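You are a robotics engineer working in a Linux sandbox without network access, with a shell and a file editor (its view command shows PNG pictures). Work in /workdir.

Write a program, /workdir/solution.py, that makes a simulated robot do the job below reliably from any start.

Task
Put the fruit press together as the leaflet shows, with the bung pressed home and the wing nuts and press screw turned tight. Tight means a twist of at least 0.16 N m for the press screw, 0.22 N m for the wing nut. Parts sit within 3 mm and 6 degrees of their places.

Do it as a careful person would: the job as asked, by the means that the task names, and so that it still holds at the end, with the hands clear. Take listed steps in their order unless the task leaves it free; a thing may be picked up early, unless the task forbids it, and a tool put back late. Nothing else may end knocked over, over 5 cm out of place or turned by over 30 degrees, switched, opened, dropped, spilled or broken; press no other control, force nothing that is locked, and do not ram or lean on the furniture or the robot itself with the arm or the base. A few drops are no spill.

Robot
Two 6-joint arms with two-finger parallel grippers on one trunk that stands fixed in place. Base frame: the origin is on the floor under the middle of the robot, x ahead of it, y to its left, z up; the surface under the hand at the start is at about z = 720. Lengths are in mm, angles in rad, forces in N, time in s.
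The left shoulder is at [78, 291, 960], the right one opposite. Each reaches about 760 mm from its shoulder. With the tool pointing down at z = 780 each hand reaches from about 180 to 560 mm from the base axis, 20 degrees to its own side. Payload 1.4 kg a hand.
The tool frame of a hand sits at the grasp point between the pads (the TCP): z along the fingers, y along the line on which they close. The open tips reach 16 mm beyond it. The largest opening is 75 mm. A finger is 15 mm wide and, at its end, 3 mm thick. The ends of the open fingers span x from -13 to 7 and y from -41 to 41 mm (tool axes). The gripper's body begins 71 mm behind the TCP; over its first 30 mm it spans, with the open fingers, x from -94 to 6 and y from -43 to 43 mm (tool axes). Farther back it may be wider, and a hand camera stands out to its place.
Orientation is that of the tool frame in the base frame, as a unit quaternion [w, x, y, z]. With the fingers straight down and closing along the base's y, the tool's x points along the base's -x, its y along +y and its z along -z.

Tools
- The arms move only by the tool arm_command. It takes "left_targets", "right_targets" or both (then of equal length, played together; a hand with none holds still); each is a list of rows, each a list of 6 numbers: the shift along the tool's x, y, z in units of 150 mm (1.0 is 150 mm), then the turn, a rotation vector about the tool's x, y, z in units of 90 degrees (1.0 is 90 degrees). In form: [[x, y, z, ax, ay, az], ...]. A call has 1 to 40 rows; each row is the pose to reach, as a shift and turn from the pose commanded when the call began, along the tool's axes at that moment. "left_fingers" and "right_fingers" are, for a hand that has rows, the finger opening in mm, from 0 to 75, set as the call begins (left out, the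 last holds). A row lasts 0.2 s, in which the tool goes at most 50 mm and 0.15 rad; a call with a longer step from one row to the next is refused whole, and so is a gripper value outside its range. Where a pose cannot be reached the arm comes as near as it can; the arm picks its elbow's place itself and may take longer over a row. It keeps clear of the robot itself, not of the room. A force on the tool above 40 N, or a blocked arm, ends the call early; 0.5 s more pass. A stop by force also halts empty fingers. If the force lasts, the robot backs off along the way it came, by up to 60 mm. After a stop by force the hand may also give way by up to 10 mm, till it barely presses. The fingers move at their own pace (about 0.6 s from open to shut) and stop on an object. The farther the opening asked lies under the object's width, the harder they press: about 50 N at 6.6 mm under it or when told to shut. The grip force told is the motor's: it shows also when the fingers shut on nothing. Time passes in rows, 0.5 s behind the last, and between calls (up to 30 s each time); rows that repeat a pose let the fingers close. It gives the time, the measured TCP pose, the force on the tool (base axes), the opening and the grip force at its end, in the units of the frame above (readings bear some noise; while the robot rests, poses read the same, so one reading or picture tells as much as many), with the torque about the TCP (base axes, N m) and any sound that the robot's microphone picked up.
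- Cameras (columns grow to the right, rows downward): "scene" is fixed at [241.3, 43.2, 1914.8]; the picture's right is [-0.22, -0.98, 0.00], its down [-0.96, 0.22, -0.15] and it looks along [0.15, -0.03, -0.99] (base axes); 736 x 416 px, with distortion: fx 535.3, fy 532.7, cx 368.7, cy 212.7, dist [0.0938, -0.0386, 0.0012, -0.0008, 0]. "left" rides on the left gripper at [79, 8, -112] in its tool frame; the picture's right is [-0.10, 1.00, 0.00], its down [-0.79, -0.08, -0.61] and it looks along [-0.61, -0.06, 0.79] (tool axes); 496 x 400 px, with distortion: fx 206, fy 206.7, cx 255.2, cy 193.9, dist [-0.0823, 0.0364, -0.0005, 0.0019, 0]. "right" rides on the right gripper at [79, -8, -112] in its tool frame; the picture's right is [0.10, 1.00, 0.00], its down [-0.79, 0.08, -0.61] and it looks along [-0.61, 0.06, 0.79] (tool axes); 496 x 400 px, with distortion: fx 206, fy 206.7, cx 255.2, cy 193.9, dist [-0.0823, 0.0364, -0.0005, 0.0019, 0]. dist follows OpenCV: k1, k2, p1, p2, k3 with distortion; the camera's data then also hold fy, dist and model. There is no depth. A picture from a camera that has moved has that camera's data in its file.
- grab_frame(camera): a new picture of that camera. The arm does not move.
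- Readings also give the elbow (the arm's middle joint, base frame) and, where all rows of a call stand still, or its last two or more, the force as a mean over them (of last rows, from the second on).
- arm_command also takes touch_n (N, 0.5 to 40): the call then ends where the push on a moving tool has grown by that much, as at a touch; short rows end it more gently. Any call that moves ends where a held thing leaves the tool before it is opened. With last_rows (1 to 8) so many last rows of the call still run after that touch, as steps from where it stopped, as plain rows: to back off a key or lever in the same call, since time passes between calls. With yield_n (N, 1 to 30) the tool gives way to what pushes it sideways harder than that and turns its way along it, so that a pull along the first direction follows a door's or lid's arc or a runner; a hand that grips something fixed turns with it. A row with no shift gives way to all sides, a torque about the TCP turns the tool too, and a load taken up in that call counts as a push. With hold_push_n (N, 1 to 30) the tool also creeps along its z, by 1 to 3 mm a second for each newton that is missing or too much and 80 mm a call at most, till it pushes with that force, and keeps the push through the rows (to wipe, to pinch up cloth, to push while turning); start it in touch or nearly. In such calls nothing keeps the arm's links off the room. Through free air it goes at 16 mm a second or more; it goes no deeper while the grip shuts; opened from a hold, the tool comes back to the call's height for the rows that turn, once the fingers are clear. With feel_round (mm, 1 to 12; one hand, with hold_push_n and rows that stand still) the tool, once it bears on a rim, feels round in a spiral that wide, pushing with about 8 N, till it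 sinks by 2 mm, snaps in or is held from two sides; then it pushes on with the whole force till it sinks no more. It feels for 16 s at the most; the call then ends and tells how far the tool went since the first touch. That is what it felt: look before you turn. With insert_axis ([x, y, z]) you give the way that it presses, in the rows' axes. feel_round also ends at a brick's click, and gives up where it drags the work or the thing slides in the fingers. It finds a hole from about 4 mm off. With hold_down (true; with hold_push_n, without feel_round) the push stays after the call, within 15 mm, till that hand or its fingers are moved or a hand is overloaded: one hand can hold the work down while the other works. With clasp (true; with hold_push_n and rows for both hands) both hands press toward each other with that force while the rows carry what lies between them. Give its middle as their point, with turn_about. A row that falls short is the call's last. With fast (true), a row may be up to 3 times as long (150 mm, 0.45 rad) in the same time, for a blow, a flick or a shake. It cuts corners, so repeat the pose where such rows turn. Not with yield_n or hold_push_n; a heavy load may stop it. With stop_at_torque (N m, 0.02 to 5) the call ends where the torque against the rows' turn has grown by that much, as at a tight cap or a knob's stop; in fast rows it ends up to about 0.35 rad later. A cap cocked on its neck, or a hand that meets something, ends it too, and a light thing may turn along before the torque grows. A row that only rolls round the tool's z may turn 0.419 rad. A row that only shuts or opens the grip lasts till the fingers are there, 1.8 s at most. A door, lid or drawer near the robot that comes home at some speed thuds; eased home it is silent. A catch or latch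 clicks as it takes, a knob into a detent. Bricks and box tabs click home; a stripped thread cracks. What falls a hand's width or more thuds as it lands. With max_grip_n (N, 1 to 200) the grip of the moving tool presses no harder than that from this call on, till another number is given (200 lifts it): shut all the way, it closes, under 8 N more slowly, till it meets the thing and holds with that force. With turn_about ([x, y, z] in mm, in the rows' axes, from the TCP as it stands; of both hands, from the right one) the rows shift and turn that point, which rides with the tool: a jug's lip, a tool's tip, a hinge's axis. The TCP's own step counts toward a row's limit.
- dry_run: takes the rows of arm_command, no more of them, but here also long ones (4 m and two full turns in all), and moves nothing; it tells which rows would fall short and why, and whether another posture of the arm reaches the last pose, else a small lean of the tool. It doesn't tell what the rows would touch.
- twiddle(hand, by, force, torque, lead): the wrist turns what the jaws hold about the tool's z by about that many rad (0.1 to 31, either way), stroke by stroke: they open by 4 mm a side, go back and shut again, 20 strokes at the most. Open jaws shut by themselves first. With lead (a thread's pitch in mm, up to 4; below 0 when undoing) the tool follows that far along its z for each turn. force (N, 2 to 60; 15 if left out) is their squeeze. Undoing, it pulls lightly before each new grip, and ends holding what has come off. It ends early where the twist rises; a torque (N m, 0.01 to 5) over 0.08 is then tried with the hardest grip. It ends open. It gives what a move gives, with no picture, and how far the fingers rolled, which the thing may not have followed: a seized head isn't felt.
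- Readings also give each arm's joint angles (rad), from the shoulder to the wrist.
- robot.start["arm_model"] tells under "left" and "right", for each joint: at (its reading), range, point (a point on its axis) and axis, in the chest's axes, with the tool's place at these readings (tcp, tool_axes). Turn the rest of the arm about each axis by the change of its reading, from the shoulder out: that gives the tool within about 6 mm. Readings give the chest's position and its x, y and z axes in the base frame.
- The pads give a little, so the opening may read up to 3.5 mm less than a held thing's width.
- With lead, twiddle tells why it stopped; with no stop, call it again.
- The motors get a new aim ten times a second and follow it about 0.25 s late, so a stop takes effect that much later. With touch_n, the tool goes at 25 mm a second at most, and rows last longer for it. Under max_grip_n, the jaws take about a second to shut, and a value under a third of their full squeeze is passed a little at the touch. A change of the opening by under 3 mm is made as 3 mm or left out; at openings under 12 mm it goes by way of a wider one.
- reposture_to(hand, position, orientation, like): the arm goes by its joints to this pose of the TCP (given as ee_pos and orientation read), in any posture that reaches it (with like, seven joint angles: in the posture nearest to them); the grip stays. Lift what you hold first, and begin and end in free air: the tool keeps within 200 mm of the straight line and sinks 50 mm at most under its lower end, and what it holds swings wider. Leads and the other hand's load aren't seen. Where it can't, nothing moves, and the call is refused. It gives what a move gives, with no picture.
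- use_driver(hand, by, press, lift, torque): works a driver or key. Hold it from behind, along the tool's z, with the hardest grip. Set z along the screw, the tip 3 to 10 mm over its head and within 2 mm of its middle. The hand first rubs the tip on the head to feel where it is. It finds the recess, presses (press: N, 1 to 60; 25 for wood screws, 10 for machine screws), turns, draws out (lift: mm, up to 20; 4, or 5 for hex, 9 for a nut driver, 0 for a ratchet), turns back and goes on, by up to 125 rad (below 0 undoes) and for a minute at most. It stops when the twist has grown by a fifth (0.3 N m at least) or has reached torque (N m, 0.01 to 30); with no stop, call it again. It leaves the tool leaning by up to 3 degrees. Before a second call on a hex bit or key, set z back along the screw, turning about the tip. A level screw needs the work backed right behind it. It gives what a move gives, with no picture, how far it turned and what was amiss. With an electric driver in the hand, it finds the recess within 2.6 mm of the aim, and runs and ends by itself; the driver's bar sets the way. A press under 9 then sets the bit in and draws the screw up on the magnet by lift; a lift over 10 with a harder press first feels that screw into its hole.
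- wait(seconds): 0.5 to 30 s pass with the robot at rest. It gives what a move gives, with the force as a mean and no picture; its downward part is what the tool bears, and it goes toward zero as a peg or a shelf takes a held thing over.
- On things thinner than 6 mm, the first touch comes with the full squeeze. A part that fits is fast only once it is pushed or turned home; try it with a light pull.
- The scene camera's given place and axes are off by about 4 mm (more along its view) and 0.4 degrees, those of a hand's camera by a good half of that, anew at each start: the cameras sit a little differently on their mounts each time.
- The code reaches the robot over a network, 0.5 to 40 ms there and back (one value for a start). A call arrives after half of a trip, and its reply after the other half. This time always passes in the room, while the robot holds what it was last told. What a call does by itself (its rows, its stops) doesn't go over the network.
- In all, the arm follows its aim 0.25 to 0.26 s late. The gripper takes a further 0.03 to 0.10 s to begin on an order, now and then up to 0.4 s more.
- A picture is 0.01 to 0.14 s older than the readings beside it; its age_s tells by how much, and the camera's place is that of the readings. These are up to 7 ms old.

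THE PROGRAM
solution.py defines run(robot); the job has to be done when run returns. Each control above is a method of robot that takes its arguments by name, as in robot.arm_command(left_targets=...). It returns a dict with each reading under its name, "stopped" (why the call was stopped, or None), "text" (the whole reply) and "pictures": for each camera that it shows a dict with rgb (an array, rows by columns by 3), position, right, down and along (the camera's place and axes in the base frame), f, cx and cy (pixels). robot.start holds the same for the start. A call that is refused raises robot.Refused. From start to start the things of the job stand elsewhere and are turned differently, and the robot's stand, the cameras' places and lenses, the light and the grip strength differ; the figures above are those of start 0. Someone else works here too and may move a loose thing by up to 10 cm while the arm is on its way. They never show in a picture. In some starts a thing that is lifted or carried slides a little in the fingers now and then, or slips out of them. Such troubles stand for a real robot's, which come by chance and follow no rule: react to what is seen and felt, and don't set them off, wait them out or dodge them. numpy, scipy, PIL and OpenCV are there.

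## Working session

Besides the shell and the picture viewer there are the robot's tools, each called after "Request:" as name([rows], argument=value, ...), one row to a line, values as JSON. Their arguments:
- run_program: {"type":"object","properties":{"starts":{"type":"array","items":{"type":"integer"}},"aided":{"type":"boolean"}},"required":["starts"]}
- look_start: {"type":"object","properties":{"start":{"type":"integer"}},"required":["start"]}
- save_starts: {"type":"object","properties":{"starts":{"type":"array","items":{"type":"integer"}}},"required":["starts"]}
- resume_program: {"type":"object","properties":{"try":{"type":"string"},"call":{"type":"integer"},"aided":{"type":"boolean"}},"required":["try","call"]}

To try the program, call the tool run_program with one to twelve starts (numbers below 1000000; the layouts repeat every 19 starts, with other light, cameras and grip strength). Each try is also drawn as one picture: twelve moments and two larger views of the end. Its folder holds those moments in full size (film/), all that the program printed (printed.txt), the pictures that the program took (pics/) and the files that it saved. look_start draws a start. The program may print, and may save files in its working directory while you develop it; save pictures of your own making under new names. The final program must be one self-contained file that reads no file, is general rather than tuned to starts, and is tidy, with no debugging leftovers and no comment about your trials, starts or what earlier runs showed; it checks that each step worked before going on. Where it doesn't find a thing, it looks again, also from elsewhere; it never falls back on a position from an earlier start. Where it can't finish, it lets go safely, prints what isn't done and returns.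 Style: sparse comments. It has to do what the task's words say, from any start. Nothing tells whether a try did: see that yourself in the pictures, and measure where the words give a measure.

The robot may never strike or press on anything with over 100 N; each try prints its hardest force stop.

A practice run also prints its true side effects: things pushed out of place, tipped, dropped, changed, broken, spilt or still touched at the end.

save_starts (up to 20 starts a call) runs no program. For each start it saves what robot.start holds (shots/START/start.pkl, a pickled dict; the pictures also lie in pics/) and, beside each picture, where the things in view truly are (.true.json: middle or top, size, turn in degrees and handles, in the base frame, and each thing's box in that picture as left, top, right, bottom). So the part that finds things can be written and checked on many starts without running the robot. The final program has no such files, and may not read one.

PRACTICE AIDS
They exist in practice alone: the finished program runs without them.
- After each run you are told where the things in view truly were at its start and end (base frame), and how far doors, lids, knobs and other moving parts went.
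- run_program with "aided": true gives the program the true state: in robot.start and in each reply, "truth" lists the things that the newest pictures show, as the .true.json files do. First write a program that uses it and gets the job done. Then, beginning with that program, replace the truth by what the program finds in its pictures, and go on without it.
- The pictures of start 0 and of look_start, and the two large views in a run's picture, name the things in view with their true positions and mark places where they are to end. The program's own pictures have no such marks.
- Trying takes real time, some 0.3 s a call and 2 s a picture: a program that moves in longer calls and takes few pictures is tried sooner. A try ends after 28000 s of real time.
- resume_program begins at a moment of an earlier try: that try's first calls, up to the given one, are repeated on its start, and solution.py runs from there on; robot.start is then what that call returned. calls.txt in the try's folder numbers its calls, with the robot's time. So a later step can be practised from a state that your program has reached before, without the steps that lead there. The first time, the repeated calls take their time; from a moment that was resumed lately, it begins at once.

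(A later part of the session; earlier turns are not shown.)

```bash
cd /workdir; wc -l src/*.py; cat build.sh
```

```text
   144 src/a_geometry.py
    85 src/b_kinematics.py
   321 src/c_shape.py
   244 src/d_arm.py
   424 src/e_vision.py
   227 src/f_plan.py
   239 src/g_job.py
   233 src/h_carry.py
   171 src/i_turn.py
    64 src/j_steps.py
  2152 total
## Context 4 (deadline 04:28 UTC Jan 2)
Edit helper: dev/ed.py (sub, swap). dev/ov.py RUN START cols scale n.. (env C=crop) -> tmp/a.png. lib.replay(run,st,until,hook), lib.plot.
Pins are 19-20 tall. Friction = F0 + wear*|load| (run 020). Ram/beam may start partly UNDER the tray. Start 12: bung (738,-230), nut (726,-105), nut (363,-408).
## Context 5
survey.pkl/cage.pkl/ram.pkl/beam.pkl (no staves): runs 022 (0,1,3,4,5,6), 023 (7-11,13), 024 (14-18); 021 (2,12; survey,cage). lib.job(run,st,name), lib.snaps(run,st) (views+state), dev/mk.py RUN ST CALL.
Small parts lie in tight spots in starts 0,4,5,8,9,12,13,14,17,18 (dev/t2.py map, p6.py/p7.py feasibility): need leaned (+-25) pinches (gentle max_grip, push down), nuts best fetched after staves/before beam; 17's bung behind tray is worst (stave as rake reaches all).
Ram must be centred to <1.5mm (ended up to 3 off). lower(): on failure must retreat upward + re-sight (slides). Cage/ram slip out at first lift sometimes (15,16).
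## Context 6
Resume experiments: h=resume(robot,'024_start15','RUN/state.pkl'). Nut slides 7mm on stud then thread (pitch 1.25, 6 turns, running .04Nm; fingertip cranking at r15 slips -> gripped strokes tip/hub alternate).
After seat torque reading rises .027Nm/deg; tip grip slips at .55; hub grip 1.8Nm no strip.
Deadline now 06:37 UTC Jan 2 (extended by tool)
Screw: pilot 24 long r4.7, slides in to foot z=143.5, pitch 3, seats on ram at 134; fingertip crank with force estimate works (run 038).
#!/bin/bash
# ./build.sh final | ./build.sh EXPERIMENT
cd /workdir
if [ "$1" = final ]; then cat src/*.py | grep -v '^ *dbg' > solution.py; else cat src/*.py dev/debug.py exp/$1.py > solution.py; fi
python3 -m py_compile solution.py && wc -l solution.py
```

```bash
cd /workdir; cat src/a_geometry.py src/b_kinematics.py src/c_shape.py
```

```text
"""Assembles the fruit press: bung, strainer, cage, staves, ram, beam, wing nuts, press screw."""
import itertools

import cv2
import numpy as np
from scipy.spatial import ConvexHull
from scipy.spatial.transform import Rotation

TABLE = 720.0
UP = np.array([0.0, 0.0, 1.0])


class Failed(Exception):
    """A step did not work."""


# ---------------------------------------------------------------- geometry

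def turn(w):
    return Rotation.from_rotvec(w).as_matrix()


def angle_axis(R):
    return Rotation.from_matrix(R).as_rotvec()


def rx(deg):
    return turn(np.multiply.outer(np.radians(deg), [1, 0, 0]))


def ry(deg):
    return turn(np.multiply.outer(np.radians(deg), [0, 1, 0]))


def rz(deg):
    return turn(np.multiply.outer(np.radians(deg), [0, 0, 1]))


def pose(R=np.eye(3), p=(0, 0, 0)):
    M = np.zeros(np.broadcast_shapes(np.shape(R)[:-2], np.shape(p)[:-1]) + (4, 4))
    M[..., :3, :3], M[..., :3, 3], M[..., 3, 3] = R, p, 1
    return M


def shift(x=0.0, y=0.0, z=0.0):
    return pose(p=(x, y, z))


def on_table(x, y, yaw=0.0, z=0.0):
    return pose(rz(yaw), (x, y, TABLE + z))


def inv(M):
    return np.linalg.inv(M)


def carry(M, points):
    moved = np.asarray(points, float) @ np.swapaxes(M[..., :3, :3], -1, -2)
    return moved + (M[:3, 3] if M.ndim == 2 else M[..., None, :3, 3])


def nudge(d):
    return pose(turn(d[..., 3:]), d[..., :3])


def offset(M):
    return np.concatenate([M[..., :3, 3], angle_axis(M[..., :3, :3])], -1)


def between(A, B, t):
    """The pose at the fraction t of the way from A to B."""
    return A @ nudge(np.multiply.outer(t, offset(inv(A) @ B)))


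def unit(v):
    return v / np.maximum(np.linalg.norm(v, axis=-1, keepdims=True), 1e-12)


def heading(v):
    return np.degrees(np.arctan2(v[1], v[0]))


def wrap(deg, period=360.0):
    return (deg + period / 2) % period - period / 2


def slant(M):
    return np.degrees(np.arccos(np.clip(M[2, 2], -1, 1)))


def pointing(yaw, tilt):
    """Fingers down, then leaned by tilt towards the heading yaw; they close level."""
    return rz(yaw) @ ry(-tilt) @ np.diag([-1.0, 1.0, -1.0])


def ngon(r, n, start=0.0):
    a = start + np.arange(n) * 2 * np.pi / n
    return r * np.c_[np.cos(a), np.sin(a)]


def rect(w, h, x=0.0, y=0.0):
    return np.array([[-w, -h], [w, -h], [w, h], [-w, h]]) / 2 + [x, y]


def at_height(xy, z):
    return np.c_[xy, np.full(len(xy), float(z))]


def skew(v):
    return np.cross(np.eye(3), np.asarray(v)[..., None, :])


def spaced(n):
    return (np.arange(n) + 0.5) / max(n, 1) * 0.8 + 0.1


def grid(*axes):
    return np.stack(np.meshgrid(*axes, indexing="ij"), -1).reshape(-1, len(axes))


def span(half, step):
    return np.linspace(-half, half, 2 * int(np.ceil(half / step)) + 1)


def displaced(M, d):
    """M shifted by d[:3] and turned about its origin by d[3:], in base axes."""
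    return pose(turn(d[..., 3:]) @ M[:3, :3], M[:3, 3] + d[..., :3])


def displacement(A, B):
    spin = angle_axis(B[..., :3, :3] @ np.swapaxes(A[..., :3, :3], -1, -2))
    return np.concatenate([B[..., :3, 3] - A[..., :3, 3], spin], -1)


def spread(x=0.0, y=0.0, z=0.0, ax=0.0, ay=0.0, az=0.0):
    """How far a pose may be off, in mm and degrees, as the columns of a matrix."""
    sizes = np.r_[x, y, z, np.radians([ax, ay, az])]
    return np.diag(sizes)[:, sizes > 0]


def spread_about(frame, M, **sizes):
    """The spread of the pose M, given along and about the axes of another frame."""
    R, lever = frame[:3, :3], skew(M[:3, 3] - frame[:3, 3])
    return np.block([[R, -lever @ R], [0 * R, R]]) @ spread(**sizes)


# ---------------------------------------------------------------- kinematics

JOINTS = [0, 1, 3, 4, 5, 6]
UPRIGHT = np.array([0, 0, 0, 0, np.pi / 2, 0])


class Chain:
    """The arm's joints as the controller knows them."""

    def __init__(self, start, side):
        model = start["arm_model"][side]
        chest = np.round(start["chest position"], -1)
        self.zero = np.array(model["at"])[JOINTS]
        self.limits = np.array(model["range"])[JOINTS]
        self.points = np.array(model["point"])[JOINTS] + chest
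        self.axes = unit(np.array(model["axis"])[JOINTS])
        R = Rotation.from_matrix(np.array(model["tool_axes"]).T).as_matrix()
        self.tool = pose(R, np.array(model["tcp"]) + chest)
        self.cross = skew(self.axes)
        self.cross2 = self.cross @ self.cross
        tool, points, axes = self.frames(UPRIGHT)
        self.shoulder = np.r_[points[0, :2], points[1, 2]]
        self.hand = np.sign(axes[0, 2])
        self.lead = points[1, 0] - points[0, 0]
        self.links = np.linalg.norm(np.diff(points[1:4], axis=0), axis=1)
        self.crook = np.arctan2(*(points[3] - points[2])[::2])
        self.neck = points[4, 2] - points[3, 2]
        self.wrist = np.array([points[3, 0] - tool[0, 3], 0, points[4, 2] - tool[2, 3], 1])

    def frames(self, q):
        """Tool pose, joint points and joint axes, for any stack of joint readings."""
        d = (np.asarray(q) - self.zero)[..., None, None]
        steps = np.eye(3) + np.sin(d) * self.cross + (1 - np.cos(d)) * self.cross2
        R, p = np.broadcast_to(np.eye(3), steps.shape[:-3] + (3, 3)), 0.0
        points, axes = [], []
        for j in range(6):
            points.append(R @ self.points[j] + p)
            axes.append(R @ self.axes[j])
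            R = R @ steps[..., j, :, :]
            p = points[-1] - R @ self.points[j]
        return pose(R, p) @ self.tool, np.stack(points, -2), np.stack(axes, -2)

    def fk(self, q):
        return self.frames(q)[0]

    def jacobian(self, q, point=None):
        M, points, axes = self.frames(q)
        point = M[..., :3, 3] if point is None else point
        lever = np.cross(axes, point[..., None, :] - points)
        return np.swapaxes(np.concatenate([lever, axes], -1), -1, -2)

    def ik(self, goals):
        """Joint angles for a stack of tool poses; out of reach, the elbow is bent the wrong way."""
        wx, wy, wz = np.moveaxis((goals @ self.wrist)[..., :3] - self.shoulder, -1, 0)
        swing = np.arctan2(wy, wx)
        c, s = np.cos(swing)[..., None], np.sin(swing)[..., None]
        out = c * goals[..., 0, :3] + s * goals[..., 1, :3]
        side = c * goals[..., 1, :3] - s * goals[..., 0, :3]
        pitch = np.arctan2(-out[..., 2], -goals[..., 2, 2]) + np.pi
        r = np.hypot(wx, wy) - self.lead - self.neck * np.sin(pitch)
        h = wz - self.neck * np.cos(pitch)
        a, b = self.links
        fold = (r * r + h * h - a * a - b * b) / (2 * a * b)
        bend = np.arccos(np.clip(fold, -1, 1))
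        lift = np.arctan2(r, h) - np.arctan2(b * np.sin(bend), a + b * np.cos(bend))
        elbow = bend - self.crook - np.maximum(fold - 1, 0)
        yaw = np.pi / 2 - self.hand * np.arcsin(np.clip(side[..., 2], -1, 1))
        roll = self.hand * np.arctan2(side[..., 0], side[..., 1])
        return np.stack([self.hand * swing, lift, elbow, pitch - lift - elbow, yaw, roll], -1)

    def margin(self, q):
        """Least angle left to a joint's end; a nearly straight elbow counts as one."""
        room = np.minimum(q - self.limits[:, 0], self.limits[:, 1] - q)
        return np.minimum(room.min(-1), q[..., 2] - 0.42)

    def loads(self, q):
        """The weight of the hand and the links as a torque on each joint, N m."""
        M, points, axes = self.frames(q)
        shoulder, elbow, wrist = (points[..., j, :] for j in (1, 2, 3))
        masses = ((0.35, (M @ (-44, 0, -165, 1))[..., :3], 6), (0.6, (M @ (-40, 0, -95, 1))[..., :3], 6),
                  (0.4, wrist, 3), (0.9, (elbow + wrist) / 2, 3), (1.3, (shoulder + elbow) / 2, 2))
        return sum(-9.81e-3 * kg * np.cross(axes, centre[..., None, :] - points)[..., 2] * (np.arange(6) < joints)
                   for kg, centre, joints in masses)


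# ---------------------------------------------------------------- the parts

class Part:
    """A part's edges for the cameras, its solids that hide things, its bulk and its holds."""

    def __init__(self, name, colour, period, face, weight=0.0):
        self.name, self.colour, self.period, self.weight = name, colour, period, weight
        self.points, self.tangents, self.cones, self.solids = [], [], [], []
        self.bulk, self.holds, self.pinches, self.twists, self.pitch = [], [], [], [], 0.0
        self.alike, self.telltale = [], np.zeros((0, 3))
        self.rests = [(np.eye(4), period, face)]
        self.frame = np.eye(4)

    def line(self, a, b, n):
        a, b = carry(self.frame, [a, b])
        self.points.append(a + np.outer(spaced(n), b - a))
        self.tangents.append(np.tile(unit(b - a), (n, 1)))

    def loop(self, corners, n):
        for a, b, k in zip(corners, np.roll(corners, -1, 0), np.resize(n, len(corners))):
            self.line(a, b, k)

    def circle(self, z, r, n, x=0.0, y=0.0):
        ring = ngon(1, n, 0.1)
        self.points.append(carry(self.frame, at_height(ring * r + [x, y], z)))
        self.tangents.append(at_height(ring[:, ::-1] * [-1, 1], 0) @ self.frame[:3, :3].T)

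    def solid(self, outline, z0, z1, top=None):
        top = outline if top is None else top
        self.solids.append(carry(self.frame, np.r_[at_height(outline, z0), at_height(top, z1)]))

    def prism(self, outline, z0, z1, around, upright):
        self.solid(outline, z0, z1)
        self.loop(at_height(outline, z0), around)
        self.loop(at_height(outline, z1), around)
        for corner in outline:
            self.line([*corner, z0], [*corner, z1], upright)

    def cone(self, z0, z1, r0, r1, n, x=0.0, y=0.0):
        self.solid(ngon(r0, 16) + [x, y], z0, z1, ngon(r1, 16) + [x, y])
        if n:
            self.cones.append((*carry(self.frame, [[x, y, z0], [x, y, z1]]), r0, r1, n))

    def box(self, w, h, z0, z1, x=0.0, y=0.0, corner=0.0, wall=1e3):
        centre = self.frame @ shift(x, y, (z0 + z1) / 2)
        self.bulk.append((centre, (w / 2, h / 2, (z1 - z0) / 2, corner, wall)))

    def drum(self, r, z0, z1, x=0.0, y=0.0, wall=1e3):
        self.box(2 * r, 2 * r, z0, z1, x, y, r, wall)

    def rod(self, r, z0, z1, n, ends, x=0.0, y=0.0):
        self.cone(z0, z1, r, r, n, x, y)
        self.drum(r, z0, z1, x, y)
        for z, k in zip((z0, z1), ends):
            if k:
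                self.circle(z, r, k, x, y)

    def slab(self, w, h, z0, z1, around, upright, x=0.0, y=0.0):
        self.prism(rect(w, h, x, y), z0, z1, around, upright)
        self.box(w, h, z0, z1, x, y)

    def hold(self, centre, yaws, width, cost=0.0):
        """The pads may close on centre, along each of these headings."""
        self.holds += [(self.frame @ pose(rz(yaw - 90), centre), width, cost) for yaw in yaws]

    def rest(self, R, period, face):
        """A way to lie on the table; face is the height at which it shows most. Lying so, it can be pinched any way."""
        corners = np.vstack(self.solids) @ R.T
        low, high = corners.min(0), corners.max(0)
        self.rests.append((pose(R, -np.r_[(low + high)[:2] / 2, low[2]]), period, face))
        for spin in rz(AROUND):
            low, high = (corners @ spin).min(0), (corners @ spin).max(0)
            if high[1] - low[1] < 50:
                self.pinches.append((pose(R.T @ spin) @ pose(p=(low + high) / 2), high[1] - low[1], 0.0))

    def finish(self):
        self.points, self.tangents = np.vstack(self.points), np.vstack(self.tangents)
        self.planes = [np.unique(ConvexHull(v).equations.round(4), axis=0) for v in self.solids]
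        self.centres = np.array([(v.min(0) + v.max(0)) / 2 for v in self.solids])
        self.radii = np.array([np.linalg.norm(v - c, axis=1).max() for v, c in zip(self.solids, self.centres)])
        corners = np.vstack(self.solids)
        self.corners = corners[ConvexHull(corners).vertices]
        self.middle = (corners.min(0) + corners.max(0)) / 2
        self.size = np.linalg.norm(corners - self.middle, axis=1).max()
        rng, areas = np.random.default_rng(0), np.array([ConvexHull(v).area for v in self.solids])
        picks = rng.choice(len(areas), 60, p=areas / areas.sum())
        self.spots = np.array([rng.dirichlet(np.full(len(self.solids[k]), 0.15)) @ self.solids[k] for k in picks])
        return self

    def edges(self, eye):
        """Edge points and directions, with the outlines of round parts as seen from eye."""
        points, tangents = [self.points], [self.tangents]
        for a, b, r0, r1, n in self.cones:
            z = unit(b - a)
            height = (eye - a) @ z
            out = eye - a - height * z
            c = np.clip((r0 + (r1 - r0) * height / np.linalg.norm(b - a)) / np.linalg.norm(out), -1, 1)
            for side in (-1, 1):
                radial = c * unit(out) + side * np.sqrt(1 - c * c) * np.cross(z, unit(out))
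                p, q = a + r0 * radial, b + r1 * radial
                points.append(p + np.outer(spaced(n), q - p))
                tangents.append(np.tile(unit(q - p), (n, 1)))
        return np.vstack(points), np.vstack(tangents)

    def hides(self, eye, points):
        sight = points - eye
        near = pierced(sight, self.centres - eye, self.radii)
        hidden = np.zeros(len(points), bool)
        for k in np.flatnonzero(near.any(0)):
            rays, planes = np.flatnonzero(near[:, k] & ~hidden), self.planes[k]
            rate = sight[rays] @ planes[:, :3].T
            t = -(planes[:, :3] @ eye + planes[:, 3] + 0.3) / np.where(np.abs(rate) < 1e-9, 1e-9, rate)
            enter = np.where(rate <= -1e-9, t, 0).max(1, initial=0)
            hidden[rays] = enter < np.where(rate > -1e-9, t, 1).min(1, initial=1)
        return hidden


def pierced(sight, centres, radii):
    """Which lines of sight from the origin pass through which balls."""
    along = np.clip(unit(sight) @ centres.T, 0, np.linalg.norm(sight, axis=1)[:, None])
    return (centres ** 2).sum(1) + along * (along - 2 * unit(sight) @ centres.T) < radii ** 2


FLOOR, SHOULDER, BEAM_TOP, STUD_TOP = 26.0, 154.0, 169.5, 184.0
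POST, PIN, DRAIN = 100.0, 73.0, -76.4
SLOTS = [pose(rz(15 + 30 * k)) @ shift(56) for k in range(12)]
POCKETS = [shift(44 * i, 42 * j, 4) for i in (-1, 0, 1) for j in (1.5, 0.5, -0.5, -1.5)]
AROUND = np.arange(0, 180, 15)


def make_base():
    base = Part("base", "steel", 360, 30)
    base.rod(92.4, 19, FLOOR, 0, (48, 0))
    base.circle(37.5, 92.4, 48)
    base.circle(37.5, 88.7, 48)
    base.drum(92.4, 18, 37.5, wall=4)
    outer, inner = ngon(92.4, 24), ngon(88.7, 24)
    for k in range(24):
        base.solid(np.array([outer[k], outer[k - 1], inner[k], inner[k - 1]]), FLOOR, 37.5)
    base.circle(FLOOR, 6.5, 16, x=DRAIN)
    for y in (-PIN, 0, PIN):
        base.rod(3.1, FLOOR, FLOOR + 17, 3, (0, 0), y=y)
    for side in (-1, 1):
        base.rod(7, 16.5, SHOULDER, 16, (0, 8), y=side * POST)
        base.rod(4, SHOULDER, STUD_TOP, 5, (0, 6), y=side * POST)
        base.slab(46, 49.5, 0, 16.5, 6, 2, y=side * 94.75)
    base.slab(176, 41, 0, 15.5, [0, 6], 2)
    return base.finish()


def make_leaflet():
    leaflet = Part("leaflet", "cream", 360, 0)
    leaflet.frame = pose(ry(30))
    leaflet.loop(np.array([[0, -210, 0], [0, 210, 0], [0, 210, 297], [0, -210, 297.0]]), [24, 16])
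    for y, z in grid(np.arange(-175, 176, 70), [0, 100, 200]):
        leaflet.solid(rect(2, 76, 1, y), z - 4, z + 100)
    leaflet.box(60, 426, 0, 300, 28)
    return leaflet.finish()


def make_rack():
    rack = Part("rack", "brown", 180, 29)
    rack.slab(131.6, 175.7, 0, 29, 16, 3)
    return rack.finish()


def make_block():
    block = Part("block", "brown", 90, 45)
    block.slab(51.6, 51.6, 0, 50, 6, 5)
    block.circle(50, 7.3, 8)
    return block.finish()


def make_stave():
    stave = Part("stave", "wood", 180, 50)
    stave.slab(10, 20, 2, 96, [0, 2], 8)
    for z0, z1 in ((96, 98), (2, 0)):
        stave.solid(rect(10, 20), z0, z1, rect(7, 17))
        stave.loop(at_height(rect(7, 17), z1), [2, 5])
    stave.box(7, 17, 0, 98)
    stave.hold((0, 0, 88), [90], 20)
    stave.hold((0, 0, 88), [0], 10)
    stave.rests = []
    stave.rest(ry(90), 180, 9)
    stave.rest(rx(90), 180, 15)
    return stave.finish()


def make_beam():
    beam = Part("cross beam", "red", 180, 14, 2.6)
    beam.slab(232, 32, 0, 15.5, [24, 4], 2)
    beam.rod(14.1, 15.5, 26, 1, (0, 20))
    beam.circle(26, 7.2, 12)
    for x in (-POST, POST):
        beam.circle(15.5, 4.6, 12, x=x)
    beam.hold((0, 0, 10), [90], 32)
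    beam.pinches = [(shift(x, 0, 10), 32, abs(x) / 50) for x in (-85, -65, -45, -25, 25, 45, 65, 85)]
    return beam.finish()


def make_cage():
    cage = Part("basket cage", "red", 180, 45, 2.6)
    slope = np.tan(np.radians(15))
    rib = np.array([[50.5, 10.7], [61.4, 10.7]])
    rib = np.r_[rib, (rib[::-1] * [1, -1]) @ rz(30)[:2, :2].T]
    for k in range(12):
        cage.frame = pose(rz(15 + 30 * k))
        for z0, z1 in ((0, 13), (59.7, 72)):
            cage.solid(rib, z0, z1)
            for a, b in ((47, 50.5), (61.4, 65.1)):
                cage.solid(np.array([[a, -a * slope], [a, a * slope], [b, b * slope], [b, -b * slope]]), z0, z1)
            for r, z in itertools.product((47, 65.1), (z0, z1)):
                cage.line([r, -r * slope, z], [r, r * slope, z], 2)
            cage.loop(at_height(rect(10.9, 21.4, 55.95), z1 - 0.5), [1, 2])
        if k % 3 == 2:
            cage.prism(rib, 13, 59.7, 0, 4)
        cage.hold((56, 0, 66), [0], 18.1)
    cage.frame, cage.alike = np.eye(4), [30, 60, 90, 120, 150]
    cage.drum(66.5, 0, 72, wall=19.5)
    for x in (-PIN, PIN):
        cage.rod(9, 0, 6, 0, (12, 12), x=x)
        cage.circle(6, 4.5, 12, x=x)
    lug = at_height(ngon(6.8, 12)[[-3, -2, -1, 0, 1, 2, 3]] + [PIN, 0], 6.5)
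    cage.telltale = np.r_[lug, lug * [-1, -1, 1]]
    return cage.finish()


def make_strainer():
    strainer = Part("strainer disc", "steel", 0, 4, 0.8)
    strainer.rod(45.3, 0, 3.4, 0, (0, 48))
    strainer.rod(17, 3.4, 20, 3, (20, 20))
    strainer.circle(20, 3.8, 10)
    strainer.hold((0, 0, 14), AROUND, 34)
    return strainer.finish()


def make_ram():
    ram = Part("press ram", "wood", 0, 15, 1.0)
    ram.rod(45.4, 0, 15.6, 2, (40, 40))
    ram.rod(14.8, 15.6, 88, 10, (0, 20))
    ram.hold((0, 0, 76), AROUND, 29.6)
    return ram.finish()


def make_bung():
    bung = Part("bung", "cream", 0, 12)
    profile = ((0, 4.8), (1.5, 6.1), (7.2, 6.1), (7.3, 9), (11, 9), (14.7, 7.2), (21.6, 7.2), (25.4, 9), (31.6, 9))
    for ((z0, r0), (z1, r1)), n in zip(zip(profile, profile[1:]), (0, 3, 0, 2, 2, 3, 2, 3)):
        bung.cone(z0, z1, r0, r1, n)
    for z, r, n in ((0, 4.8, 10), (7.2, 9, 14), (31.6, 8.6, 14)):
        bung.circle(z, r, n)
    bung.drum(6.1, 0, 7.2)
    bung.drum(9, 7.2, 31.6)
    bung.hold((0, 0, 27.5), AROUND, 18)
    bung.rests, bung.alike = [], [180]
    bung.rest(ry(90), 360, 11)
    return bung.finish()


def make_nut():
    nut = Part("wing nut", "brass", 180, 12)
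    nut.rod(8.4, 0, 11, 3, (14, 14))
    nut.circle(0, 4.5, 8)
    nut.circle(11, 4.5, 8)
    wing = np.array([[9, 0.5], [20, 11], [20, 18], [17, 21], [12, 19.3], [7, 10.5]])
    for yaw in (0, 180):
        nut.frame = pose(rz(yaw) @ rx(90))
        nut.prism(wing, -1.8, 1.8, [5, 3, 2, 3, 4, 0], 0)
        nut.box(11, 16, -1.8, 1.8, 14.5, 13)
    nut.frame = np.eye(4)
    nut.hold((0, 0, 14.5), [0], 40)
    nut.twists, nut.pitch = [(pose(rz(90), 15 * UP), 40), (shift(z=9), 16.8)], 1.25
    nut.rest(rx(90), 360, 10)
    return nut.finish()


def make_screw():
    screw = Part("press screw", "black", 180, 96, 1.0)
    screw.rod(4.7, 0, 24, 8, (8, 0))
    screw.rod(6, 24, 80, 6, (0, 0))
    screw.rod(10.8, 80, 102, 4, (16, 16))
    screw.hold((0, 0, 92), [90], 21.6)
    screw.twists, screw.pitch = [(shift(z=92), 21.6)], 3.0
    for yaw in (0, 180):
        screw.frame = pose(rz(yaw) @ ry(90), (0, 0, 92.4))
        screw.rod(6.4, 10, 42, 8, (0, 10))
    screw.frame = np.eye(4)
    return screw.finish()


class Thing:
    """A part in the room. It may ride on another thing or in a hand."""

    def __init__(self, part, local=None, holder=None):
        self.part, self.local, self.holder = part, local, holder
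        self.last_seen = self.last_place = None

    @property
    def found(self):
        return self.local is not None and (not isinstance(self.holder, Thing) or self.holder.found)

    @property
    def pose(self):
        return self.local if self.holder is None else self.holder.pose @ self.local

    @property
    def middle(self):
        return carry(self.pose, self.part.middle)

    def put(self, where, holder=None):
        self.holder = holder
        self.local = where if holder is None else inv(holder.pose) @ where

    def lose(self):
        self.last_seen, self.last_place = self.middle, (self.local, self.holder)
        self.local = self.holder = None

    def rides(self, other):
        return self is other or isinstance(self.holder, Thing) and self.holder.rides(other)
```

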